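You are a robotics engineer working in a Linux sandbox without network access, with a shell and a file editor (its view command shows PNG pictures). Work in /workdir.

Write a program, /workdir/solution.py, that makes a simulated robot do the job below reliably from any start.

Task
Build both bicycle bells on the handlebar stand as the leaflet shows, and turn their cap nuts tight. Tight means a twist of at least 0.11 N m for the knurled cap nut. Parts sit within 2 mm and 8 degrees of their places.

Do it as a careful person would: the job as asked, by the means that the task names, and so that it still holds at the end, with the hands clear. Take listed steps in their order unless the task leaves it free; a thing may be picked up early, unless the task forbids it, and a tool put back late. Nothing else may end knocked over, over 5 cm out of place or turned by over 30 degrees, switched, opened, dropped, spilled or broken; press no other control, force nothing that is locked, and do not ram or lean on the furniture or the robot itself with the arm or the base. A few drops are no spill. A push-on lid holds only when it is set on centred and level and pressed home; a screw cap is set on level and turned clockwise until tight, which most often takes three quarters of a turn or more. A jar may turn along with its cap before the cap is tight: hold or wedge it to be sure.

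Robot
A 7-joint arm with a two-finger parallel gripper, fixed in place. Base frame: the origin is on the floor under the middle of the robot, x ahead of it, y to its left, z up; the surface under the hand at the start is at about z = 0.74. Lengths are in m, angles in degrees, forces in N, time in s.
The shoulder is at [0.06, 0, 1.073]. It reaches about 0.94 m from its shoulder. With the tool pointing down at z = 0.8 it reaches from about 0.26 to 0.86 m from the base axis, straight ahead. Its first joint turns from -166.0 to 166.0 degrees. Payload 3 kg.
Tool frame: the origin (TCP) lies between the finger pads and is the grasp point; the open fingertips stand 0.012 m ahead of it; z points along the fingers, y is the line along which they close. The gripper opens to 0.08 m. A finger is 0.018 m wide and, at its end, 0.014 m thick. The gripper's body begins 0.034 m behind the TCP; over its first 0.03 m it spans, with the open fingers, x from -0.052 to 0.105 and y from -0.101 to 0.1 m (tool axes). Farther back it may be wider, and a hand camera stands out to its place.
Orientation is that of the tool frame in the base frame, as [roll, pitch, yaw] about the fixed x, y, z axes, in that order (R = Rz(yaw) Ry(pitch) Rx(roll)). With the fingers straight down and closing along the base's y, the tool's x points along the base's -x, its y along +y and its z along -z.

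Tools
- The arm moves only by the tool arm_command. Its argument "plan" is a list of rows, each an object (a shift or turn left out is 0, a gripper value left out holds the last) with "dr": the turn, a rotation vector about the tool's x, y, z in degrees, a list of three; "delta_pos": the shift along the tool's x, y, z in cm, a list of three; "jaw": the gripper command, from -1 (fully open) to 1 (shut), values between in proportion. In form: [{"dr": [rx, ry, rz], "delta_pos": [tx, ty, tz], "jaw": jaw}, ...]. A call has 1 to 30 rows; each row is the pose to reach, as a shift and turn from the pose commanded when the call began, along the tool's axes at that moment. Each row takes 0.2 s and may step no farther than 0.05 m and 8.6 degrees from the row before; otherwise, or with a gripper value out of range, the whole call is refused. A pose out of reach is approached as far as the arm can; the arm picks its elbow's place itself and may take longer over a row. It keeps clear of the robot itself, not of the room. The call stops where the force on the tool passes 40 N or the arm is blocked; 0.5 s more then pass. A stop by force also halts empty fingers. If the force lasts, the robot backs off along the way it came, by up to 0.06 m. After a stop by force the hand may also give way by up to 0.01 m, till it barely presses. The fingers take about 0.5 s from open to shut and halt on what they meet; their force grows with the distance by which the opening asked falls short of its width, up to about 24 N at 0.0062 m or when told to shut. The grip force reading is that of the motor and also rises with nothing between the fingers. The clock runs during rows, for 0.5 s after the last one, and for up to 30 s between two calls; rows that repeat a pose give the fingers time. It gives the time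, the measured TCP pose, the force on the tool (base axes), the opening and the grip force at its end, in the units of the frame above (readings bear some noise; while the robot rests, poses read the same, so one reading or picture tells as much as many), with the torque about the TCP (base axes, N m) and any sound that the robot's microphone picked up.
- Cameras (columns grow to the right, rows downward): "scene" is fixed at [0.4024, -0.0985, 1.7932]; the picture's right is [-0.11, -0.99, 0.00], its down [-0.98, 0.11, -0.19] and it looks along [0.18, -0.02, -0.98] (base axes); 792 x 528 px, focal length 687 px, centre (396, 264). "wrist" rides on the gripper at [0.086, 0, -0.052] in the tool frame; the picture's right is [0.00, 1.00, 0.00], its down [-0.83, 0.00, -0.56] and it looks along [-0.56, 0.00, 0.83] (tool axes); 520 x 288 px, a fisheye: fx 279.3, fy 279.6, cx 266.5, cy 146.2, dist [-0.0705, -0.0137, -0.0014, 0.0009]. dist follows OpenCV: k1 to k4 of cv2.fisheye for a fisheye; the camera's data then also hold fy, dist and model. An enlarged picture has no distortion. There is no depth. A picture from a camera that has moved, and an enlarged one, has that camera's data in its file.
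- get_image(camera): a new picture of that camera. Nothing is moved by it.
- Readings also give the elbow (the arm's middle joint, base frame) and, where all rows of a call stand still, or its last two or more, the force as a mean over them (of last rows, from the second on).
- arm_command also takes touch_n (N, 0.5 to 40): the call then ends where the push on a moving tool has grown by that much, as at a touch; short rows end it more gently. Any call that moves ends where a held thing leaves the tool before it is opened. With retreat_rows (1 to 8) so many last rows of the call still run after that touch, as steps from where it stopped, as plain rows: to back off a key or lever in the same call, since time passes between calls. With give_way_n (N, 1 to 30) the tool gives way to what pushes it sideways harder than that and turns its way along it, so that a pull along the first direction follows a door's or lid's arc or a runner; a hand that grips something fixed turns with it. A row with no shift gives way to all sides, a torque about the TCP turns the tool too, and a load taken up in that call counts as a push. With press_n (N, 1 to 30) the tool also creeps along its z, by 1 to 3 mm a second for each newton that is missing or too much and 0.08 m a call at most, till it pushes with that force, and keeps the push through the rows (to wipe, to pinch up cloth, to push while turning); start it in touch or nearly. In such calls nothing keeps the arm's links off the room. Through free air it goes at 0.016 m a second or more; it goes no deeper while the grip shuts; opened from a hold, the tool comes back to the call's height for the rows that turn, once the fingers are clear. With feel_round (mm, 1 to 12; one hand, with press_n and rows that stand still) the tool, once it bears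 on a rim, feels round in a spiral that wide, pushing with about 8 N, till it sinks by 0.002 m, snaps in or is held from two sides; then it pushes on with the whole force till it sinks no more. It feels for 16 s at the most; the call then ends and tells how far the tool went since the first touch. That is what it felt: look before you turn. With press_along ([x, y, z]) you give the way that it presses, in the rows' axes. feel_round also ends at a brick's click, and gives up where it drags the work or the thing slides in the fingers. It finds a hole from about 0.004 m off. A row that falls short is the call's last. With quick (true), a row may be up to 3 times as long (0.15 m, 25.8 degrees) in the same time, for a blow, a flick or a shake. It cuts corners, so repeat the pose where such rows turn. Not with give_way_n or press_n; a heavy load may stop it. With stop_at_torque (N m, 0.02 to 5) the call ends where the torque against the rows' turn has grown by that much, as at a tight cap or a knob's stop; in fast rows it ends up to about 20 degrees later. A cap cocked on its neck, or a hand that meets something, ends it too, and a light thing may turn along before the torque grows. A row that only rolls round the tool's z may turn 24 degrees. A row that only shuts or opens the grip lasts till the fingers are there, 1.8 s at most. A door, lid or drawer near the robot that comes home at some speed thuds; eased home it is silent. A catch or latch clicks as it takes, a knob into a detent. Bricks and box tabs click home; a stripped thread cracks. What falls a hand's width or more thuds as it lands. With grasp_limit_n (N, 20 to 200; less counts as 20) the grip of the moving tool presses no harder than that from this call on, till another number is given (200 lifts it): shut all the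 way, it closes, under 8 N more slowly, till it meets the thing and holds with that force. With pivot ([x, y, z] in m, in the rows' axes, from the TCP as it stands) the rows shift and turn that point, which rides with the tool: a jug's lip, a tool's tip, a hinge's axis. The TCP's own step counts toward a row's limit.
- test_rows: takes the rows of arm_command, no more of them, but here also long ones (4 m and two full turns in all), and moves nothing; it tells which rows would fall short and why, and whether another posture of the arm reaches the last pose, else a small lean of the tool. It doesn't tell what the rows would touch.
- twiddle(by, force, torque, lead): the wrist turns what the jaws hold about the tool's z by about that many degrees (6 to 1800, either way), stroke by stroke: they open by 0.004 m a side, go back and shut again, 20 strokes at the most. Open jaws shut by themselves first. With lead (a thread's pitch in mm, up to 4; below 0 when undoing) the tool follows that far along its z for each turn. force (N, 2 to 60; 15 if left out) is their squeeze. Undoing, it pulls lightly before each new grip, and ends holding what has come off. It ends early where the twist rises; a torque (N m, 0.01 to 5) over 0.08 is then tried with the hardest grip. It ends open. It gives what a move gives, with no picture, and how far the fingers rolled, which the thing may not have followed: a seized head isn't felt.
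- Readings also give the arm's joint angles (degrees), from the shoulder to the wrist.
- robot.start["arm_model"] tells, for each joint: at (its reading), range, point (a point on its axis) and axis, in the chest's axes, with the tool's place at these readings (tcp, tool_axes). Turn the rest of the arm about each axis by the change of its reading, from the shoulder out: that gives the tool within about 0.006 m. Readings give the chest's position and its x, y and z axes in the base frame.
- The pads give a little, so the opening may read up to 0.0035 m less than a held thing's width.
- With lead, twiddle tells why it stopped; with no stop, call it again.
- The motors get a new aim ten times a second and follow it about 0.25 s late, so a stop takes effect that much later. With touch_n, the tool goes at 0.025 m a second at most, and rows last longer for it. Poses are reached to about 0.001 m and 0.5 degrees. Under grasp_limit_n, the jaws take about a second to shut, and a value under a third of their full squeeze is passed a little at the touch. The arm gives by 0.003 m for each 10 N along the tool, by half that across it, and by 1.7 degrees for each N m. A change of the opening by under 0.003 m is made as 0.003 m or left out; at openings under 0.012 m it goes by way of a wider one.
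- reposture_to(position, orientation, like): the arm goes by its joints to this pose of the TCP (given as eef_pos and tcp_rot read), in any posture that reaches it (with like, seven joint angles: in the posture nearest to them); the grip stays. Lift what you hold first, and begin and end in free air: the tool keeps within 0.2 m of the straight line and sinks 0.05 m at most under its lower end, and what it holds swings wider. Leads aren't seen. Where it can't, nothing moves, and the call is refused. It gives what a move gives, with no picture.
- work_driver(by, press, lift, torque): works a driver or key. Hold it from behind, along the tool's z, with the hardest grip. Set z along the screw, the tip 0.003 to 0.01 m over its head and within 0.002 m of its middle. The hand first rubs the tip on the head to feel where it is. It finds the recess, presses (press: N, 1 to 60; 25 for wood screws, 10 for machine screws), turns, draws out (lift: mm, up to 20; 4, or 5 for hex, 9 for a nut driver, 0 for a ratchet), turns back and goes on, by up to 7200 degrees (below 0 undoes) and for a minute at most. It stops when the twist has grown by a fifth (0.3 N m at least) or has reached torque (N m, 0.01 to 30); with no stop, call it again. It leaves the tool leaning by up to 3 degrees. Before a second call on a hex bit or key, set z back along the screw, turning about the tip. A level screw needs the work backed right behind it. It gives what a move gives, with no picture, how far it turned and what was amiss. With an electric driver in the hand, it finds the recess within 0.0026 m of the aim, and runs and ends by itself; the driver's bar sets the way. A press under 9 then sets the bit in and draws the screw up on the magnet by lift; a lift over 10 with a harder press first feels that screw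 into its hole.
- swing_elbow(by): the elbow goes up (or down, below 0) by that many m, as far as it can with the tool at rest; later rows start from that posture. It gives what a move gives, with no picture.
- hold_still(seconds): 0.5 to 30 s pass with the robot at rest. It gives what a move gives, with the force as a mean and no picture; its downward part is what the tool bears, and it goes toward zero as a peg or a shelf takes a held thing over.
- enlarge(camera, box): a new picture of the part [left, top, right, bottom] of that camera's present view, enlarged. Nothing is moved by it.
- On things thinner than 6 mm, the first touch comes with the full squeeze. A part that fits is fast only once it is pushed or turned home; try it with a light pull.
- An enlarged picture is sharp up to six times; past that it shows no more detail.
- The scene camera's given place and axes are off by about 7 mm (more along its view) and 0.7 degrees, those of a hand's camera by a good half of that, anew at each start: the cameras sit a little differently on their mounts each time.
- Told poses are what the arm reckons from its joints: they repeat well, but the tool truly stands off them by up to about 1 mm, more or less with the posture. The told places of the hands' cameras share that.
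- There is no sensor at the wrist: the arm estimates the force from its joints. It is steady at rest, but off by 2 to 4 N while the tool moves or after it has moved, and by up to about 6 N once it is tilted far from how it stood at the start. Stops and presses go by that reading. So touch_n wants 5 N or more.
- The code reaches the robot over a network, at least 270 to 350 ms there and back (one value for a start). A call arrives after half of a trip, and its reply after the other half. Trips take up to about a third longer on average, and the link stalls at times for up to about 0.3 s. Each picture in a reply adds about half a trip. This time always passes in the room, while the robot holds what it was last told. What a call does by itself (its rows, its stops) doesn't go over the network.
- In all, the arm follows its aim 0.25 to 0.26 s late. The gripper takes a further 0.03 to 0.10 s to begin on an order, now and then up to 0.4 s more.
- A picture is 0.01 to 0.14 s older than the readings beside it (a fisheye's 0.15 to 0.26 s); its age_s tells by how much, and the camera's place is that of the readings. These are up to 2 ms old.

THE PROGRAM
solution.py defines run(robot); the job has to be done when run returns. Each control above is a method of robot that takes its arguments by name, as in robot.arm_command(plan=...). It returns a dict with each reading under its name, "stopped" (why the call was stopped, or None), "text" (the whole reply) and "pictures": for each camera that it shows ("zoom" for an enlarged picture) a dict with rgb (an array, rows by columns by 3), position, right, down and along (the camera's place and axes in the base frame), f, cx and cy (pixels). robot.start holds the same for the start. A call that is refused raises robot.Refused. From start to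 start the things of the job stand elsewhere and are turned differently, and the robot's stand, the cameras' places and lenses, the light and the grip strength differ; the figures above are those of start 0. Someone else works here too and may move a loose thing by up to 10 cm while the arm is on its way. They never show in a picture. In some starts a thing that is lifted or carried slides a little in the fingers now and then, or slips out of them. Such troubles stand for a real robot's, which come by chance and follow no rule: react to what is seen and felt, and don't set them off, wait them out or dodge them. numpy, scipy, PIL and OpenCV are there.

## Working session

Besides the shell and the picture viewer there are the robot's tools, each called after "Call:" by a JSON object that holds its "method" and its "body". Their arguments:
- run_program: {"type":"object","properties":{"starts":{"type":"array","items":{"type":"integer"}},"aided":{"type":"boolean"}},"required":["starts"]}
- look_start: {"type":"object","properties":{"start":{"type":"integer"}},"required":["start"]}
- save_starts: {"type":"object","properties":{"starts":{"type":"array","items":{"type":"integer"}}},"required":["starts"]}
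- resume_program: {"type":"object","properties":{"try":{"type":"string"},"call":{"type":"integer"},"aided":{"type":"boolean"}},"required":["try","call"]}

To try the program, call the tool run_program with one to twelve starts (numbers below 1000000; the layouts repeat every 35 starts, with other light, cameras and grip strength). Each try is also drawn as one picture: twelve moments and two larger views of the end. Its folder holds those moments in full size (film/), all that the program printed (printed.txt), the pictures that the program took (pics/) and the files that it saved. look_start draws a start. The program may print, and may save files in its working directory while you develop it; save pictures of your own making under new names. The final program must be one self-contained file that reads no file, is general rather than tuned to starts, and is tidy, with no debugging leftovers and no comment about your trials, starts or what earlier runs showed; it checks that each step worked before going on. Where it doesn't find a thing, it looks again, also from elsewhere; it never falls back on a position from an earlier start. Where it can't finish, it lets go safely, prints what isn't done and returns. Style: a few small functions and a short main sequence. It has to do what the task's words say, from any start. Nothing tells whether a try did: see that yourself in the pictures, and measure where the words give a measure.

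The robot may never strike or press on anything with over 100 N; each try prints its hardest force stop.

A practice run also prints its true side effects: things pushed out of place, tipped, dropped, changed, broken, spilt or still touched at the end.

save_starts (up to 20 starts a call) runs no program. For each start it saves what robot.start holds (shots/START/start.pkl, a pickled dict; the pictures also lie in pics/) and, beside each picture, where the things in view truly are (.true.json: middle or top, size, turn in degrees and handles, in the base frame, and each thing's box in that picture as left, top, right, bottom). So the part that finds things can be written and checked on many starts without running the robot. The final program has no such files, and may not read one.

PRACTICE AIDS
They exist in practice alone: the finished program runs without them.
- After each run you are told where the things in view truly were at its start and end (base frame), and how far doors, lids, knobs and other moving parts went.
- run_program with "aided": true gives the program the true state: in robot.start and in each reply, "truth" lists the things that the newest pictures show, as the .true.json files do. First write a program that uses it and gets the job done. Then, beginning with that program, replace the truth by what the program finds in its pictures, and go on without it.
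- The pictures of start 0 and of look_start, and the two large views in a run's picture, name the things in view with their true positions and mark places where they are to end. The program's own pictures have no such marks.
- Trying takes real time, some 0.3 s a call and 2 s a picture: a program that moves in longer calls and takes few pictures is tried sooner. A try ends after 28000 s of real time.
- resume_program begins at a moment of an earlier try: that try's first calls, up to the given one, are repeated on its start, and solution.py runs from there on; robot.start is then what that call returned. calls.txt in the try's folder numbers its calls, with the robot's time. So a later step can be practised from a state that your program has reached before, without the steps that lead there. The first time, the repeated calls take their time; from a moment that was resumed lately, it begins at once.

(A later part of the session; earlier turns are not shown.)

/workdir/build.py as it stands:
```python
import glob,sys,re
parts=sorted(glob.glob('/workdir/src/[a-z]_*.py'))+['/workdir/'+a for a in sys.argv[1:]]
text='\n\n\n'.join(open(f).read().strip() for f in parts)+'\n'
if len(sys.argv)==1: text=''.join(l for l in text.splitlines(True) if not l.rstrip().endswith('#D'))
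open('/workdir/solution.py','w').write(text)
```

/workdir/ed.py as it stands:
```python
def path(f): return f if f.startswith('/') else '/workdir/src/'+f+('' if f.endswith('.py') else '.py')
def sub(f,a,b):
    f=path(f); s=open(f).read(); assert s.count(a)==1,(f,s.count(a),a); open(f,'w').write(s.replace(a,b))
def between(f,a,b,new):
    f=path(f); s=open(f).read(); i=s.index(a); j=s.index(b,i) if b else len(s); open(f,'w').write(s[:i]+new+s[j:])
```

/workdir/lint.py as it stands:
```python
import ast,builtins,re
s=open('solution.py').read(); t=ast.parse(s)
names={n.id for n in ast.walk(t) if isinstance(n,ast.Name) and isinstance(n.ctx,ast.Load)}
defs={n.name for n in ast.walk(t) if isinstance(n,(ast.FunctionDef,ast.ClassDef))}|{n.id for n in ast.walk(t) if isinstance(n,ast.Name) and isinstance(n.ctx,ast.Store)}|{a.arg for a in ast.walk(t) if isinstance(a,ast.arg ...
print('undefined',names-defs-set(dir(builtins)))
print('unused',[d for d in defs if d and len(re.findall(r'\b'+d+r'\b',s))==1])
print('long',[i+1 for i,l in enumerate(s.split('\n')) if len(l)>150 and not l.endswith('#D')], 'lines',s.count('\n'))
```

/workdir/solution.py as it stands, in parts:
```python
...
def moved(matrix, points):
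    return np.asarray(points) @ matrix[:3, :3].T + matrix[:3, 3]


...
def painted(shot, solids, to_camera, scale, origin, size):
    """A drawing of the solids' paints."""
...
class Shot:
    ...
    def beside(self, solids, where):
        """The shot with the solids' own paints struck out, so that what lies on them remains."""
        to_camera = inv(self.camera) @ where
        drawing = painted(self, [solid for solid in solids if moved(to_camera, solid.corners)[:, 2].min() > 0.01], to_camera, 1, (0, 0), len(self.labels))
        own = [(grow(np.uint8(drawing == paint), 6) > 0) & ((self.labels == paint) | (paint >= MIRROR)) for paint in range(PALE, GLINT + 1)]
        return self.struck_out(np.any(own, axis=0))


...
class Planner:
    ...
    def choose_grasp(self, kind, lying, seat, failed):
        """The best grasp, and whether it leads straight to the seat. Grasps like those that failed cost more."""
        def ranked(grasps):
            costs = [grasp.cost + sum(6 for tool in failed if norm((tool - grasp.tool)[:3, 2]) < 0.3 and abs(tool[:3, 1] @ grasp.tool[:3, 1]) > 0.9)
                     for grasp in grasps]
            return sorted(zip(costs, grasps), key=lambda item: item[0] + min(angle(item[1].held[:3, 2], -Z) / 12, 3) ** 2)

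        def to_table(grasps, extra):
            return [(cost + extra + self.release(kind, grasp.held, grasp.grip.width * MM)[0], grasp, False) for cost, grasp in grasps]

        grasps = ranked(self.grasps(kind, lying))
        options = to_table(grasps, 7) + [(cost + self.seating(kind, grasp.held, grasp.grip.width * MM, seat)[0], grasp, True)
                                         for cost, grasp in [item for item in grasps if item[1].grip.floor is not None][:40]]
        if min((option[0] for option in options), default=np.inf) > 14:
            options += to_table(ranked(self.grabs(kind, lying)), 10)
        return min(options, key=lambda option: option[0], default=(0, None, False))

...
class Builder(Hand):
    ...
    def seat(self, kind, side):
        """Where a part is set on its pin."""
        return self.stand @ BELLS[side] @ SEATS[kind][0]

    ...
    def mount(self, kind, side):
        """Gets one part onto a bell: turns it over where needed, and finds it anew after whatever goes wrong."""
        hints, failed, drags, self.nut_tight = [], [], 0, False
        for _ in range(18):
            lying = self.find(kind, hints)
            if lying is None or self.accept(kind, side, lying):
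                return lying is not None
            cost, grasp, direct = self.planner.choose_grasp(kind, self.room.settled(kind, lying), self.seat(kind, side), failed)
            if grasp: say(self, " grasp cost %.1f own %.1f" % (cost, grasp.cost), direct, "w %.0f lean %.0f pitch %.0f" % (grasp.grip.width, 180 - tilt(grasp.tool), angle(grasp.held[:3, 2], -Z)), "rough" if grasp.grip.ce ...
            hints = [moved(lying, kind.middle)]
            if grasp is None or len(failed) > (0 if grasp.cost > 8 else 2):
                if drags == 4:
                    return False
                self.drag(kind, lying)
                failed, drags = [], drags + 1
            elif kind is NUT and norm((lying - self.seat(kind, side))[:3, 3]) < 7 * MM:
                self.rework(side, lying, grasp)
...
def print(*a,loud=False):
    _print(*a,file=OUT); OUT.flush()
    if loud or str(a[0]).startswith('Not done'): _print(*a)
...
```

```bash
cd /workdir && sed 's/  */ /g' runs/030_start19/trace.txt | cut -c1-135 | head -24; python build.py; python lint.py; sed -n 721p solution.py | wc -c; awk 'length>150{print FILENAME": "FNR}' solution.py
```

```text
1495 #8 examine brass dome [0.578 0.461 0.75 ] share 0.29 agree 0.83 tilt 178 [0.576 0.458 0.753] R 2.5
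1495 #8 grasp cost 21.4 own 1.4 False w 58 lean 38 pitch 140 [ 2. -0. 6.]
1512 #9 pre-grasp share 0.36 agree 0.83 [-0.1 0.2 -0.7]
1516 #9 down miss [-0.1 0.1 0.4] F [1.9 1.5 2. ]
1518 #9 gripped 57.7 F [2.1 1.5 2.3]
1521 #10 in hand share 0.51 [0.8 0.1 0.9] [-0.4 0.1 0.5]
1541 #10 set down miss [-0.4 -0.4 -0.5] tilt 53
1552 #12 examine brass dome [0.626 0.097 0.803] share 0.41 agree 0.88 tilt 1 [0.599 0.111 0.75 ] R 2.7
1560 #14 examine brass dome [0.599 0.111 0.75 ] share 0.50 agree 0.87 tilt 0 [0.599 0.111 0.751] R 2.7
1560 #14 grasp cost 0.3 own 0.3 True w 58 lean 0 pitch 0 [-0. 0. 8.]
1569 #15 pre-grasp share 0.53 agree 0.90 [-0.3 -0.1 0.1]
1573 #15 down miss [-0.2 -0. 0.6] F [2.7 0.4 1.9]
1574 #15 gripped 56.7 F [2.8 0.6 2.2]
1577 #16 in hand share 0.57 [ 0. 0.1 -0.4] [-0.7 -2.4 0.7]
1577 #16 seating cost 0.1
1584 #17 in hand share 0.62 [-0.2 -0.1 4.9] [ 0.7 -1.4 -0.1]
1584 #18 bell share 0.50 [0.1 0.5 0.2]
1590 #18 insert miss [ 0.7 0.2 11.6] F [2.4 0.5 1.1] True
1590 #18 off [ 0.4 0.5 11.6]
 STOP t=1593 stopped in row 3: it sank and bears again, or is held from two sides; the commanded pose is now the measured one
1593 #18 felt miss [-0. -0.4 0.2] F [1.9 0.4 2.1]
1593 #19 in hand share 0.66 [0. 0. 0.] [0. 0. 0.1]
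1593 #19 off [-0.1 -0.5 -0.3]
1597 #20 bell share 0.41 [ 0. 0.1 -0.3]
undefined set()
unused []
long [720] lines 1565
141
solution.py: 720
```

```bash
cd /workdir && python - <<'E'
from ed import *
sub('g_eye','''        drawing = painted(self, [solid for solid in solids if moved(to_camera, solid.corners)[:, 2].min() > 0.01], to_camera, 1, (0, 0), len(self.labels))
''','''        ahead = [solid for solid in solids if moved(to_camera, solid.corners)[:, 2].min() > 0.01]
        drawing = painted(self, ahead, to_camera, 1, (0, 0), len(self.labels))
''')
sub('k_job','cost, grasp, direct = self.planner.choose_grasp','_, grasp, direct = self.planner.choose_grasp')
sub('k_job','''% (cost, grasp.cost), direct''','''% (_, grasp.cost), direct''')
sub('i_plan','''"""The best grasp, and whether it leads straight to the seat. Grasps like those that failed cost more."""''','''"""The cheapest grasp: its cost, itself and whether it leads straight to the seat. Those like failed ones cost more."""''')
E
python build.py; python lint.py; python - <<'E'
import ast,re
s=open('/workdir/solution.py').read(); t=ast.parse(s)
for f in ast.walk(t):
    if isinstance(f,ast.FunctionDef):
        st={n.id for n in ast.walk(f) if isinstance(n,ast.Name) and isinstance(n.ctx,ast.Store)}|{a.arg for a in f.args.args}
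        ld={n.id for n in ast.walk(f) if isinstance(n,ast.Name) and isinstance(n.ctx,ast.Load)}
        u=st-ld-{'_','self'}
        if u: print(f.name,u)
at={n.attr for n in ast.walk(t) if isinstance(n,ast.Attribute) and isinstance(n.ctx,ast.Store)}-{n.attr for n in ast.walk(t) if isinstance(n,ast.Attribute) and isinstance(n.ctx,ast.Load)}
print('attrs never read',at)
print([l.strip() for l in s.split('\n') if re.search(r'print\(|open\(|pickle|truth|#D|say\(',l)])
print(sorted(((f.end_lineno-f.lineno+1,f.name) for f in ast.walk(t) if isinstance(f,ast.FunctionDef)),reverse=True)[:6])
E
grep -n "^#\|  # " solution.py | grep -v -- "-----" | cut -c1-150; sed -n '/^def run/,$p' solution.py
```

```text
undefined set()
unused []
long [] lines 1566
attrs never read set()
['print("The robot refused a call:", refusal)', 'print("Not done:", ", ".join(f"{kind.name} of the {(\'left\', \'right\')[side]} bell" for kind, side in todo))']
[(28, 'mount'), (27, 'survey'), (27, 'fit'), (24, 'grasps'), (23, 'paint_search'), (23, 'insert')]
79:# The paints of models and pictures. Polished steel is a MIRROR: it shows the table, or a GLINT where it reflects upward.
164:# Where the pads may take a part: the middle between them, their distance, half the extent of what they touch, the
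165:# turns about the part's axis, and the lowest height for the fingertips on its seat (None if it isn't seated so).
227:# The stand's x axis runs along its bar; the levers point to -y. A bell's origin is the middle of its plate.
1308:# Each part's place over its bell's plate, and the height of the top of the pin that it goes on.
def run(robot):
    builder = Builder(robot)
    pairs = [[LEVER] * 2, [GEAR] * 2, [STRIKER] * 2, [SPACER] * 2, DOMES, [NUT] * 2]
    todo = [(kind, side) for pair in pairs for side, kind in enumerate(pair)]
    try:
        if builder.set_up():
            while todo and builder.mount(*todo[0]):
                todo.pop(0)
    except robot.Refused as refusal:
        print("The robot refused a call:", refusal)
        if builder.holds():
            builder.set_down()
    builder.arm.move(raised(builder.arm.tool, 0.08))
    if todo:
        print("Not done:", ", ".join(f"{kind.name} of the {('left', 'right')[side]} bell" for kind, side in todo))
```

```bash
cd /workdir && rm -rf src_031 && cp -r src src_031 && cp solution.py final_031.py && md5sum solution.py
```

```text
b2028d33b337ff9e88522238e7957a84  solution.py
```

Call:
{"method": "run_program", "body": {"starts": [80,72,76,77,79,81,84,85,86,90,92,59]}}

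```text
start 80: the program ran to its end; ended at 1438 s after 481 calls; force stops 0; side effects: none; picture: runs/031_start80/film.png
truly, at the start (base frame, m): bell stand middle [0.62, 0.312, 0.791], turned 74.0 degrees; thumb lever middle [0.435, 0.454, 0.754], turned -137.0 degrees; bell gear middle [0.3, 0.495, 0.744], turned 68.0 degrees; bell striker middle [0.349, 0.468, 0.745], turned -91.0 degrees; bell spacer middle [0.377, 0.511, 0.744], turned 5.0 degrees; red bell dome middle [0.801, 0.271, 0.761], turned 135.0 degrees; thumb lever middle [0.359, 0.665, 0.754], turned 131.0 degrees; bell gear middle [0.439, 0.65, 0.754], turned -150.0 degrees; bell striker middle [0.563, 0.594, 0.745], turned -39.0 degrees; bell spacer middle [0.356, 0.615, 0.754], turned 141.0 degrees; brass bell dome middle [0.784, 0.144, 0.761], turned -23.0 degrees; knurled cap nut middle [0.888, 0.148, 0.747], turned 61.0 degrees; knurled cap nut middle [0.862, 0.247, 0.756], turned -41.0 degrees; bell works board middle [0.438, 0.58, 0.748], turned -45.0 degrees
truly, at the end (base frame, m): bell stand middle [0.618, 0.312, 0.791], turned 74.0 degrees; thumb lever middle [0.624, 0.249, 0.816], turned 130.0 degrees; red bell dome middle [0.603, 0.259, 0.825], turned 100.0 degrees; thumb lever middle [0.654, 0.355, 0.816], turned 132.0 degrees; brass bell dome middle [0.633, 0.365, 0.825], turned -157.0 degrees; knurled cap nut middle [0.603, 0.259, 0.842], turned 52.0 degrees; knurled cap nut middle [0.633, 0.365, 0.842], turned 38.0 degrees; dome board middle [0.799, 0.219, 0.745], turned -45.0 degrees; bell leaflet middle [0.746, 0.667, 0.873], turned -42.0 degrees; bell works board middle [0.438, 0.58, 0.748], turned -45.0 degrees

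start 72: the program ran to its end; ended at 1286 s after 445 calls; force stops 0; side effects: none; picture: runs/031_start72/film.png
truly, at the start (base frame, m): bell stand middle [0.567, 0.412, 0.791], turned -112.0 degrees; thumb lever middle [0.424, 0.667, 0.746], turned 131.0 degrees; bell gear middle [0.282, 0.492, 0.744], turned 72.0 degrees; bell striker middle [0.274, 0.559, 0.746], turned -7.0 degrees; bell spacer middle [0.359, 0.535, 0.754], turned 135.0 degrees; red bell dome middle [0.707, 0.349, 0.759], turned -164.0 degrees; thumb lever middle [0.368, 0.717, 0.753], turned 19.0 degrees; bell gear middle [0.339, 0.585, 0.754], turned -90.0 degrees; bell striker middle [0.379, 0.629, 0.755], turned -68.0 degrees; bell spacer middle [0.294, 0.699, 0.754], turned -129.0 degrees; brass bell dome middle [0.628, 0.257, 0.761], turned 137.0 degrees; knurled cap nut middle [0.754, 0.233, 0.756], turned -116.0 degrees; knurled cap nut middle [0.778, 0.271, 0.756], turned 54.0 degrees; dome board middle [0.68, 0.261, 0.745], turned -43.0 degrees
truly, at the end (base frame, m): bell stand middle [0.566, 0.412, 0.791], turned -112.0 degrees; thumb lever middle [0.568, 0.474, 0.816], turned -56.0 degrees; red bell dome middle [0.587, 0.463, 0.825], turned 129.0 degrees; thumb lever middle [0.526, 0.373, 0.816], turned -56.0 degrees; brass bell dome middle [0.545, 0.361, 0.825], turned 141.0 degrees; knurled cap nut middle [0.587, 0.463, 0.842], turned 68.0 degrees; knurled cap nut middle [0.545, 0.361, 0.842], turned 32.0 degrees; dome board middle [0.68, 0.261, 0.745], turned -43.0 degrees; bell leaflet middle [0.744, 0.615, 0.873], turned -46.0 degrees; bell works board middle [0.333, 0.616, 0.748], turned -45.0 degrees

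start 76: the program ran to its end; ended at 1374 s after 462 calls; force stops 0; side effects: none; picture: runs/031_start76/film.png
truly, at the start (base frame, m): bell stand middle [0.613, 0.421, 0.791], turned -75.0 degrees; thumb lever middle [0.293, 0.676, 0.748], turned -114.0 degrees; bell gear middle [0.354, 0.498, 0.744], turned 85.0 degrees; bell striker middle [0.386, 0.594, 0.755], turned -11.0 degrees; bell spacer middle [0.277, 0.54, 0.744], turned 109.0 degrees; red bell dome middle [0.766, 0.306, 0.761], turned 135.0 degrees; thumb lever middle [0.418, 0.734, 0.746], turned 134.0 degrees; bell gear middle [0.388, 0.646, 0.754], turned -27.0 degrees; bell striker middle [0.536, 0.597, 0.745], turned 32.0 degrees; bell spacer middle [0.412, 0.668, 0.754], turned -87.0 degrees; brass bell dome middle [0.712, 0.252, 0.761], turned 135.0 degrees; knurled cap nut middle [0.788, 0.231, 0.756], turned -75.0 degrees; knurled cap nut middle [0.81, 0.257, 0.756], turned -98.0 degrees; bell works board middle [0.404, 0.624, 0.748], turned -40.0 degrees
truly, at the end (base frame, m): bell stand middle [0.612, 0.42, 0.791], turned -75.0 degrees; thumb lever middle [0.575, 0.471, 0.816], turned -21.0 degrees; red bell dome middle [0.597, 0.474, 0.825], turned 108.0 degrees; thumb lever middle [0.604, 0.365, 0.816], turned -19.0 degrees; brass bell dome middle [0.626, 0.367, 0.825], turned 157.0 degrees; knurled cap nut middle [0.597, 0.473, 0.842], turned -111.0 degrees; knurled cap nut middle [0.626, 0.367, 0.842], turned 126.0 degrees; dome board middle [0.764, 0.254, 0.745], turned -45.0 degrees; bell leaflet middle [0.747, 0.672, 0.873], turned -45.0 degrees; bell works board middle [0.402, 0.62, 0.748], turned -39.0 degrees

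start 77: the program ran to its end; ended at 1321 s after 440 calls; force stops 0; side effects: none; picture: runs/031_start77/film.png
truly, at the start (base frame, m): bell stand middle [0.588, 0.41, 0.791], turned 49.0 degrees; thumb lever middle [0.252, 0.55, 0.746], turned -118.0 degrees; bell gear middle [0.411, 0.493, 0.754], turned 146.0 degrees; bell striker middle [0.271, 0.451, 0.745], turned 144.0 degrees; bell spacer middle [0.356, 0.419, 0.744], turned 172.0 degrees; red bell dome middle [0.793, 0.276, 0.759], turned -161.0 degrees; thumb lever middle [0.408, 0.6, 0.758], turned 157.0 degrees; bell gear middle [0.31, 0.582, 0.754], turned -18.0 degrees; bell striker middle [0.446, 0.524, 0.755], turned -70.0 degrees; bell spacer middle [0.37, 0.578, 0.754], turned 129.0 degrees; brass bell dome middle [0.682, 0.222, 0.76], turned 151.0 degrees; knurled cap nut middle [0.82, 0.199, 0.756], turned -80.0 degrees; knurled cap nut middle [0.75, 0.098, 0.756], turned -97.0 degrees
truly, at the end (base frame, m): bell stand middle [0.588, 0.41, 0.791], turned 49.0 degrees; thumb lever middle [0.638, 0.434, 0.816], turned 106.0 degrees; red bell dome middle [0.552, 0.368, 0.825], turned -138.0 degrees; thumb lever middle [0.567, 0.351, 0.816], turned 106.0 degrees; brass bell dome middle [0.624, 0.452, 0.825], turned 99.0 degrees; knurled cap nut middle [0.552, 0.368, 0.842], turned 125.0 degrees; knurled cap nut middle [0.624, 0.452, 0.842], turned 47.0 degrees; bell leaflet middle [0.865, 0.483, 0.873], turned -45.0 degrees; bell works board middle [0.405, 0.557, 0.748], turned -46.0 degrees; dome board middle [0.764, 0.184, 0.745], turned -45.0 degrees

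start 79: the program ran to its end; ended at 1465 s after 465 calls; force stops 0; side effects: none; picture: runs/031_start79/film.png
truly, at the start (base frame, m): bell stand middle [0.584, 0.292, 0.791], turned 48.0 degrees; thumb lever middle [0.316, 0.626, 0.746], turned 59.0 degrees; bell gear middle [0.308, 0.451, 0.744], turned -148.0 degrees; bell striker middle [0.364, 0.407, 0.745], turned 34.0 degrees; bell spacer middle [0.409, 0.501, 0.754], turned -42.0 degrees; red bell dome middle [0.755, 0.268, 0.759], turned -146.0 degrees; thumb lever middle [0.393, 0.609, 0.758], turned 46.0 degrees; bell gear middle [0.377, 0.545, 0.754], turned 152.0 degrees; bell striker middle [0.444, 0.575, 0.755], turned -32.0 degrees; bell spacer middle [0.292, 0.539, 0.744], turned 26.0 degrees; brass bell dome middle [0.662, 0.186, 0.758], turned 179.0 degrees; knurled cap nut middle [0.8, 0.155, 0.756], turned -80.0 degrees; knurled cap nut middle [0.851, 0.152, 0.756], turned 137.0 degrees; bell works board middle [0.41, 0.54, 0.748], turned -44.0 degrees
truly, at the end (base frame, m): bell stand middle [0.583, 0.293, 0.791], turned 48.0 degrees; thumb lever middle [0.561, 0.234, 0.816], turned 104.0 degrees; red bell dome middle [0.547, 0.251, 0.825], turned 85.0 degrees; thumb lever middle [0.633, 0.316, 0.816], turned 104.0 degrees; brass bell dome middle [0.619, 0.334, 0.825], turned 133.0 degrees; knurled cap nut middle [0.546, 0.252, 0.842], turned -154.0 degrees; knurled cap nut middle [0.619, 0.334, 0.842], turned -96.0 degrees; dome board middle [0.766, 0.175, 0.745], turned -46.0 degrees; bell leaflet middle [0.785, 0.565, 0.873], turned -40.0 degrees; bell works board middle [0.409, 0.541, 0.748], turned -44.0 degrees

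start 81: the program ran to its end; ended at 1301 s after 465 calls; force stops 0; side effects: none; picture: runs/031_start81/film.png
truly, at the start (base frame, m): bell stand middle [0.731, -0.036, 0.791], turned -177.0 degrees; thumb lever middle [0.717, 0.274, 0.758], turned 101.0 degrees; bell gear middle [0.709, 0.202, 0.754], turned -160.0 degrees; bell striker middle [0.614, 0.123, 0.745], turned -60.0 degrees; bell spacer middle [0.662, 0.202, 0.744], turned -169.0 degrees; red bell dome middle [0.8, -0.253, 0.761], turned 162.0 degrees; thumb lever middle [0.792, 0.285, 0.758], turned 179.0 degrees; bell gear middle [0.731, 0.092, 0.745], turned 111.0 degrees; bell striker middle [0.776, 0.244, 0.755], turned 37.0 degrees; bell spacer middle [0.826, 0.105, 0.754], turned -154.0 degrees; brass bell dome middle [0.699, -0.234, 0.758], turned -73.0 degrees; knurled cap nut middle [0.83, -0.382, 0.756], turned 85.0 degrees; knurled cap nut middle [0.743, -0.327, 0.756], turned -105.0 degrees
truly, at the end (base frame, m): bell stand middle [0.731, -0.036, 0.791], turned -177.0 degrees; thumb lever middle [0.679, -0.016, 0.816], turned -120.0 degrees; red bell dome middle [0.786, -0.033, 0.825], turned -138.0 degrees; thumb lever middle [0.788, -0.011, 0.816], turned -122.0 degrees; brass bell dome middle [0.676, -0.039, 0.825], turned 163.0 degrees; knurled cap nut middle [0.786, -0.033, 0.842], turned -134.0 degrees; knurled cap nut middle [0.676, -0.039, 0.842], turned 56.0 degrees; bell works board middle [0.77, 0.2, 0.748], turned -90.0 degrees; dome board middle [0.76, -0.316, 0.745], turned -92.0 degrees; bell leaflet middle [1.06, 0.0, 0.873], turned -97.0 degrees

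start 84: the program ran to its end; ended at 1199 s after 404 calls; force stops 0; side effects: none; picture: runs/031_start84/film.png
truly, at the start (base frame, m): bell stand middle [0.565, 0.371, 0.791], turned -35.0 degrees; thumb lever middle [0.49, 0.598, 0.753], turned 6.0 degrees; bell gear middle [0.336, 0.46, 0.744], turned -143.0 degrees; bell striker middle [0.284, 0.454, 0.745], turned 155.0 degrees; bell spacer middle [0.307, 0.584, 0.754], turned -143.0 degrees; red bell dome middle [0.778, 0.274, 0.761], turned 7.0 degrees; thumb lever middle [0.35, 0.654, 0.758], turned 44.0 degrees; bell gear middle [0.368, 0.59, 0.754], turned -78.0 degrees; bell striker middle [0.434, 0.554, 0.755], turned -133.0 degrees; bell spacer middle [0.434, 0.491, 0.744], turned 164.0 degrees; brass bell dome middle [0.677, 0.217, 0.761], turned 135.0 degrees; knurled cap nut middle [0.824, 0.223, 0.756], turned 90.0 degrees; knurled cap nut middle [0.75, 0.204, 0.756], turned 108.0 degrees
truly, at the end (base frame, m): bell stand middle [0.565, 0.371, 0.791], turned -35.0 degrees; thumb lever middle [0.504, 0.387, 0.816], turned 21.0 degrees; red bell dome middle [0.52, 0.403, 0.825], turned -18.0 degrees; thumb lever middle [0.594, 0.323, 0.816], turned 21.0 degrees; brass bell dome middle [0.61, 0.34, 0.825], turned 83.0 degrees; knurled cap nut middle [0.61, 0.34, 0.842], turned -162.0 degrees; knurled cap nut middle [0.52, 0.403, 0.842], turned 68.0 degrees; dome board middle [0.728, 0.219, 0.745], turned -45.0 degrees; bell leaflet middle [0.78, 0.55, 0.873], turned -49.0 degrees; bell works board middle [0.365, 0.586, 0.748], turned -46.0 degrees

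start 85: the program ran to its end; ended at 1282 s after 447 calls; force stops 0; side effects: none; picture: runs/031_start85/film.png
truly, at the start (base frame, m): bell stand middle [0.516, 0.398, 0.791], turned -111.0 degrees; thumb lever middle [0.19, 0.652, 0.746], turned 92.0 degrees; bell gear middle [0.254, 0.533, 0.744], turned -39.0 degrees; bell striker middle [0.233, 0.49, 0.745], turned 140.0 degrees; bell spacer middle [0.292, 0.481, 0.744], turned -64.0 degrees; red bell dome middle [0.781, 0.279, 0.76], turned 158.0 degrees; thumb lever middle [0.367, 0.69, 0.758], turned 24.0 degrees; bell gear middle [0.264, 0.677, 0.754], turned -34.0 degrees; bell striker middle [0.404, 0.631, 0.755], turned -137.0 degrees; bell spacer middle [0.329, 0.499, 0.744], turned -178.0 degrees; brass bell dome middle [0.596, 0.248, 0.758], turned 87.0 degrees; knurled cap nut middle [0.718, 0.176, 0.756], turned -156.0 degrees; knurled cap nut middle [0.73, 0.229, 0.756], turned 17.0 degrees; dome board middle [0.693, 0.255, 0.745], turned -45.0 degrees
truly, at the end (base frame, m): bell stand middle [0.516, 0.398, 0.791], turned -111.0 degrees; thumb lever middle [0.477, 0.358, 0.816], turned -56.0 degrees; red bell dome middle [0.535, 0.45, 0.825], turned -62.0 degrees; thumb lever middle [0.515, 0.461, 0.816], turned -55.0 degrees; brass bell dome middle [0.497, 0.346, 0.825], turned 76.0 degrees; knurled cap nut middle [0.496, 0.347, 0.842], turned 100.0 degrees; knurled cap nut middle [0.535, 0.45, 0.842], turned -17.0 degrees; dome board middle [0.693, 0.255, 0.745], turned -45.0 degrees; bell works board middle [0.332, 0.615, 0.748], turned -45.0 degrees; bell leaflet middle [0.639, 0.703, 0.873], turned -43.0 degrees

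start 86: the program ran to its end; ended at 1153 s after 370 calls; force stops 0; side effects: none; picture: runs/031_start86/film.png
truly, at the start (base frame, m): bell stand middle [0.625, 0.368, 0.791], turned -148.0 degrees; thumb lever middle [0.502, 0.56, 0.758], turned 92.0 degrees; bell gear middle [0.356, 0.499, 0.754], turned 32.0 degrees; bell striker middle [0.306, 0.481, 0.745], turned 157.0 degrees; bell spacer middle [0.407, 0.486, 0.754], turned -162.0 degrees; red bell dome middle [0.726, 0.27, 0.759], turned 130.0 degrees; thumb lever middle [0.407, 0.393, 0.746], turned -48.0 degrees; bell gear middle [0.455, 0.53, 0.754], turned -35.0 degrees; bell striker middle [0.449, 0.436, 0.746], turned 177.0 degrees; bell spacer middle [0.412, 0.635, 0.754], turned 90.0 degrees; brass bell dome middle [0.712, 0.182, 0.761], turned 135.0 degrees; knurled cap nut middle [0.774, 0.228, 0.756], turned 54.0 degrees; knurled cap nut middle [0.817, 0.156, 0.756], turned -175.0 degrees; bell works board middle [0.403, 0.544, 0.748], turned -45.0 degrees; dome board middle [0.764, 0.184, 0.745], turned -45.0 degrees
truly, at the end (base frame, m): bell stand middle [0.625, 0.368, 0.791], turned -147.0 degrees; thumb lever middle [0.662, 0.419, 0.816], turned -91.0 degrees; red bell dome middle [0.671, 0.398, 0.825], turned 64.0 degrees; thumb lever middle [0.569, 0.36, 0.816], turned -91.0 degrees; brass bell dome middle [0.579, 0.339, 0.825], turned 140.0 degrees; knurled cap nut middle [0.671, 0.398, 0.842], turned 29.0 degrees; knurled cap nut middle [0.578, 0.339, 0.842], turned 49.0 degrees; dome board middle [0.764, 0.184, 0.745], turned -45.0 degrees; bell leaflet middle [0.743, 0.614, 0.873], turned -48.0 degrees; bell works board middle [0.402,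 0.546, 0.748], turned -45.0 degrees

start 90: the program ran to its end; ended at 1315 s after 447 calls; force stops 0; side effects: none; picture: runs/031_start90/film.png
truly, at the start (base frame, m): bell stand middle [0.511, 0.355, 0.791], turned -52.0 degrees; thumb lever middle [0.302, 0.578, 0.758], turned -140.0 degrees; bell gear middle [0.351, 0.54, 0.754], turned -133.0 degrees; bell striker middle [0.257, 0.494, 0.745], turned -65.0 degrees; bell spacer middle [0.322, 0.467, 0.744], turned 129.0 degrees; red bell dome middle [0.729, 0.271, 0.761], turned 134.0 degrees; thumb lever middle [0.254, 0.634, 0.746], turned -138.0 degrees; bell gear middle [0.375, 0.642, 0.754], turned -125.0 degrees; bell striker middle [0.368, 0.582, 0.755], turned 143.0 degrees; bell spacer middle [0.462, 0.573, 0.754], turned 61.0 degrees; brass bell dome middle [0.674, 0.217, 0.761], turned 134.0 degrees; knurled cap nut middle [0.752, 0.154, 0.756], turned -92.0 degrees; knurled cap nut middle [0.789, 0.272, 0.747], turned -48.0 degrees; dome board middle [0.726, 0.219, 0.745], turned -46.0 degrees
truly, at the end (base frame, m): bell stand middle [0.511, 0.355, 0.791], turned -51.0 degrees; thumb lever middle [0.457, 0.387, 0.816], turned 4.0 degrees; red bell dome middle [0.476, 0.398, 0.825], turned -81.0 degrees; thumb lever middle [0.525, 0.301, 0.816], turned 5.0 degrees; brass bell dome middle [0.545, 0.312, 0.825], turned -134.0 degrees; knurled cap nut middle [0.476, 0.398, 0.842], turned 140.0 degrees; knurled cap nut middle [0.545, 0.312, 0.842], turned 97.0 degrees; dome board middle [0.725, 0.219, 0.745], turned -46.0 degrees; bell leaflet middle [0.789, 0.581, 0.873], turned -44.0 degrees; bell works board middle [0.375, 0.58, 0.748], turned -41.0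 degrees

start 92: the program ran to its end; ended at 1248 s after 419 calls; force stops 0; side effects: none; picture: runs/031_start92/film.png
truly, at the start (base frame, m): bell stand middle [0.514, 0.371, 0.791], turned -174.0 degrees; thumb lever middle [0.279, 0.631, 0.758], turned 158.0 degrees; bell gear middle [0.274, 0.485, 0.744], turned -112.0 degrees; bell striker middle [0.331, 0.439, 0.745], turned -128.0 degrees; bell spacer middle [0.289, 0.536, 0.744], turned -58.0 degrees; red bell dome middle [0.707, 0.265, 0.761], turned 144.0 degrees; thumb lever middle [0.379, 0.664, 0.758], turned 37.0 degrees; bell gear middle [0.243, 0.585, 0.744], turned -1.0 degrees; bell striker middle [0.343, 0.589, 0.755], turned 21.0 degrees; bell spacer middle [0.407, 0.643, 0.754], turned -47.0 degrees; brass bell dome middle [0.637, 0.213, 0.761], turned 135.0 degrees; knurled cap nut middle [0.761, 0.155, 0.756], turned 130.0 degrees; knurled cap nut middle [0.775, 0.258, 0.756], turned 1.0 degrees; dome board middle [0.713, 0.214, 0.745], turned -36.0 degrees
truly, at the end (base frame, m): bell stand middle [0.513, 0.37, 0.791], turned -174.0 degrees; thumb lever middle [0.46, 0.387, 0.816], turned -118.0 degrees; red bell dome middle [0.568, 0.376, 0.825], turned 28.0 degrees; thumb lever middle [0.569, 0.399, 0.816], turned -113.0 degrees; brass bell dome middle [0.459, 0.365, 0.825], turned 4.0 degrees; knurled cap nut middle [0.568, 0.376, 0.842], turned 24.0 degrees; knurled cap nut middle [0.459, 0.365, 0.842], turned -138.0 degrees; bell works board middle [0.379, 0.574, 0.748], turned -44.0 degrees; dome board middle [0.713, 0.214, 0.745], turned -36.0 degrees; bell leaflet middle [0.794, 0.535, 0.873], turned -50.0 degrees

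start 59: the program ran to its end; ended at 1772 s after 638 calls; force stops 0; side effects: none; picture: runs/031_start59/film.png
truly, at the start (base frame, m): bell stand middle [0.578, 0.473, 0.791], turned 65.0 degrees; thumb lever middle [0.293, 0.662, 0.758], turned 108.0 degrees; bell gear middle [0.322, 0.485, 0.744], turned 43.0 degrees; bell striker middle [0.321, 0.582, 0.746], turned 140.0 degrees; bell spacer middle [0.299, 0.549, 0.744], turned -14.0 degrees; red bell dome middle [0.791, 0.3, 0.761], turned -132.0 degrees; thumb lever middle [0.354, 0.638, 0.758], turned 60.0 degrees; bell gear middle [0.422, 0.623, 0.754], turned 74.0 degrees; bell striker middle [0.508, 0.569, 0.745], turned -133.0 degrees; bell spacer middle [0.448, 0.571, 0.754], turned -76.0 degrees; brass bell dome middle [0.671, 0.27, 0.759], turned -110.0 degrees; knurled cap nut middle [0.885, 0.222, 0.746], turned 86.0 degrees; knurled cap nut middle [0.781, 0.166, 0.756], turned 30.0 degrees; dome board middle [0.769, 0.248, 0.745], turned -41.0 degrees
truly, at the end (base frame, m): bell stand middle [0.577, 0.472, 0.791], turned 65.0 degrees; thumb lever middle [0.573, 0.41, 0.816], turned 126.0 degrees; red bell dome middle [0.554, 0.422, 0.825], turned -43.0 degrees; thumb lever middle [0.619, 0.509, 0.816], turned 122.0 degrees; brass bell dome middle [0.6, 0.522, 0.825], turned 98.0 degrees; knurled cap nut middle [0.6, 0.522, 0.842], turned 142.0 degrees; knurled cap nut middle [0.554, 0.422, 0.842], turned 68.0 degrees; bell leaflet middle [0.878, 0.558, 0.873], turned -45.0 degrees; bell works board middle [0.402, 0.616, 0.748], turned -45.0 degrees; dome board middle [0.769, 0.248, 0.745], turned -41.0 degrees
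```

```bash
cd /workdir && md5sum solution.py final_031.py && wc -l solution.py && ls runs | grep 031 && for d in runs/031_start*; do echo "$d: $(wc -l < $d/calls.txt) calls; $(cat $d/printed.txt | tr '\n' '|' | cut -c1-300)"; done
```

```text
b2028d33b337ff9e88522238e7957a84  solution.py
b2028d33b337ff9e88522238e7957a84  final_031.py
1566 solution.py
031_start59
031_start72
031_start76
031_start77
031_start79
031_start80
031_start81
031_start84
031_start85
031_start86
031_start90
031_start92
runs/031_start59: 637 calls; 
runs/031_start72: 445 calls; 
runs/031_start76: 462 calls; 
runs/031_start77: 440 calls; 
runs/031_start79: 465 calls; 
runs/031_start80: 481 calls; 
runs/031_start81: 465 calls; 
runs/031_start84: 404 calls; 
runs/031_start85: 447 calls; 
runs/031_start86: 370 calls; 
runs/031_start90: 447 calls; 
runs/031_start92: 419 calls; 
```

View /workdir/runs/031_start59/film.png

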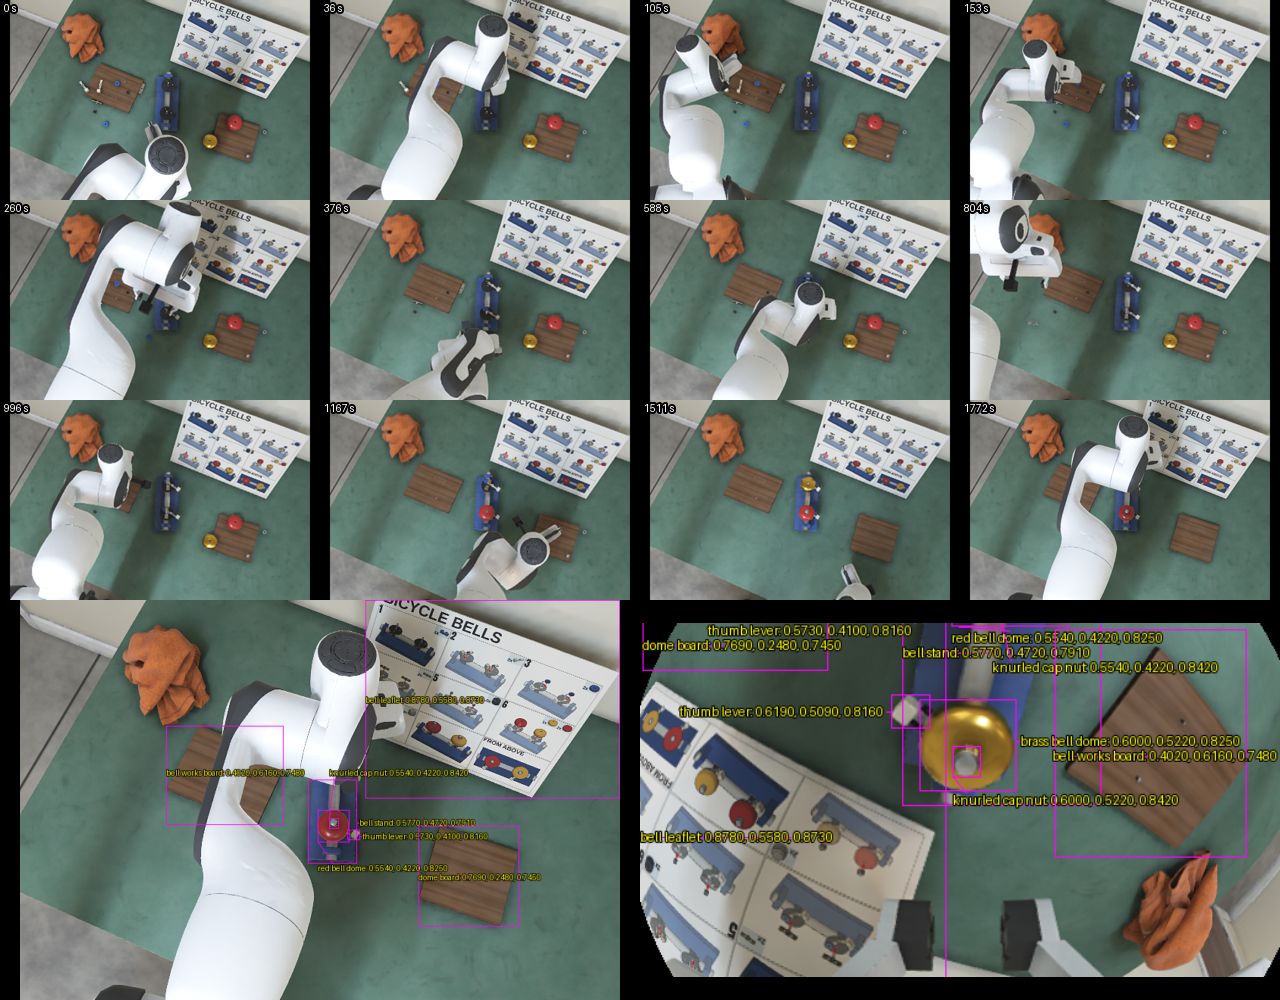

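```bash
cd /workdir && ls runs/031_start59 && head -c 2500 runs/031_start59/calls.txt && echo ... && grep -n -i "twiddle" runs/031_start59/calls.txt | cut -c1-400; echo; cat drops.py | head -40
```

```text
calls.txt
film
film.png
pics
printed.txt
solution.py
1 2.8 s reposture_to
2 3.2 s enlarge
3 6.7 s reposture_to
4 8.4 s arm_command
5 8.8 s enlarge
6 9.4 s enlarge
7 12.5 s reposture_to
8 14.0 s arm_command
9 14.3 s enlarge
10 15.0 s enlarge
11 18.2 s reposture_to
12 19.6 s arm_command
13 20.0 s enlarge
14 20.6 s enlarge
15 22.9 s reposture_to
16 24.4 s arm_command
17 24.8 s enlarge
18 27.9 s reposture_to
19 29.4 s arm_command
20 29.8 s enlarge
21 32.9 s reposture_to
22 34.4 s arm_command
23 34.7 s enlarge
24 36.5 s arm_command
25 50.9 s arm_command
26 53.4 s reposture_to
27 54.0 s enlarge
28 56.3 s reposture_to
29 56.9 s enlarge
30 59.1 s reposture_to
31 59.5 s enlarge
32 61.7 s reposture_to
33 62.1 s enlarge
34 64.4 s reposture_to
35 64.8 s enlarge
36 67.0 s reposture_to
37 67.5 s enlarge
38 69.7 s reposture_to
39 70.2 s enlarge
40 79.2 s reposture_to
41 81.0 s arm_command
42 81.5 s enlarge
43 83.3 s arm_command
44 86.5 s reposture_to
45 88.5 s arm_command
46 88.9 s enlarge
47 94.9 s arm_command
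48 96.2 s arm_command
49 104.5 s reposture_to
50 107.0 s arm_command
51 107.4 s enlarge
52 110.9 s arm_command
53 112.5 s arm_command
54 115.3 s arm_command
55 115.6 s enlarge
56 118.3 s arm_command
57 126.5 s reposture_to
58 129.8 s arm_command
59 130.2 s enlarge
60 131.2 s enlarge
61 132.7 s arm_command
62 135.3 s arm_command
63 135.7 s enlarge
64 137.7 s arm_command
65 139.4 s arm_command
66 139.8 s enlarge
67 145.4 s arm_command
68 149.0 s reposture_to
69 153.4 s arm_command
70 153.7 s enlarge
71 155.6 s arm_command
72 158.8 s reposture_to
73 160.8 s arm_command
74 161.2 s enlarge
75 166.3 s arm_command
76 173.6 s reposture_to
77 174.0 s enlarge
78 177.6 s arm_command
79 179.1 s arm_command
80 181.8 s arm_command
81 182.2 s enlarge
82 184.8 s arm_command
83 192.5 s reposture_to
84 195.8 s arm_command
85 196.2 s enlarge
86 197.2 s enlarge
87 198.7 s arm_command
88 201.2 s arm_command
89 201.7 s enlarge
90 204.0 s arm_command
91 205.7 s arm_command
92 206.2 s enlarge
93 209.2 s arm_command
94 212.8 s reposture_to
95 217.2 s arm_command
96 217.6 s enlarge
97 221.0 s reposture_to
98 221.3 s enlarge
99 227.2 s arm_command
100 232.6 s reposture_to
101 233.1 s enlarge
102 236.5 s arm_command
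103 238.0 s arm_command
104 240.9 s arm_command
105 241.4 s enlarge
106 243.9 s arm_command
107 245.4 s arm_command
108 247.3 s arm_command
109 248.8 s arm_command
110 252.1 s reposture_to
111 252.6 s enlarge
112 255.0 s reposture_to
113 255.4 s enlarge
114 257.7 s reposture_to
115 258.1 s enlarge
116 260.3 s reposture_to
117 260.8...
551:551 1288.1 s twiddle
553:553 1359.8 s twiddle
555:555 1414.8 s twiddle
557:557 1435.3 s twiddle
627:627 1608.9 s twiddle
629:629 1671.0 s twiddle
631:631 1745.2 s twiddle
633:633 1765.7 s twiddle

import sys,re,glob
for f in sorted(glob.glob('runs/%s_start*/trace.txt'%sys.argv[1])):
    L=open(f).read().split('\n'); kind=g=tg=inh=None
    for i,l in enumerate(L):
        if 'examine' in l: kind=l.split('examine')[1].split('[')[0].strip(); t=re.search(r'tilt (\d+)',l).group(1)
        if 'grasp cost' in l: g=l.split('grasp cost')[1]
        if 'gripped' in l: tg=int(l.split()[0]); w=l.split('gripped')[1].split()[0]; inh=''
        if 'in hand' in l: inh=l.split('in hand')[1]
        if 'held thing left' in l and 'STOP' in l:
            ts=int(re.search(r't=(\d+)',l).group(1)); nx=[x for x in L[i+1:] if 'examine' in x or 'Not done' in x][:1]
            print(f[9:-10],kind,t,'|',g.strip(),'| w',w,'| +%ds'%(ts-tg),'|',inh.strip()[:34],'|',re.sub(r'\[.*?\] share','',nx[0].split('examine')[-1],1)[:70] if nx else '')
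```

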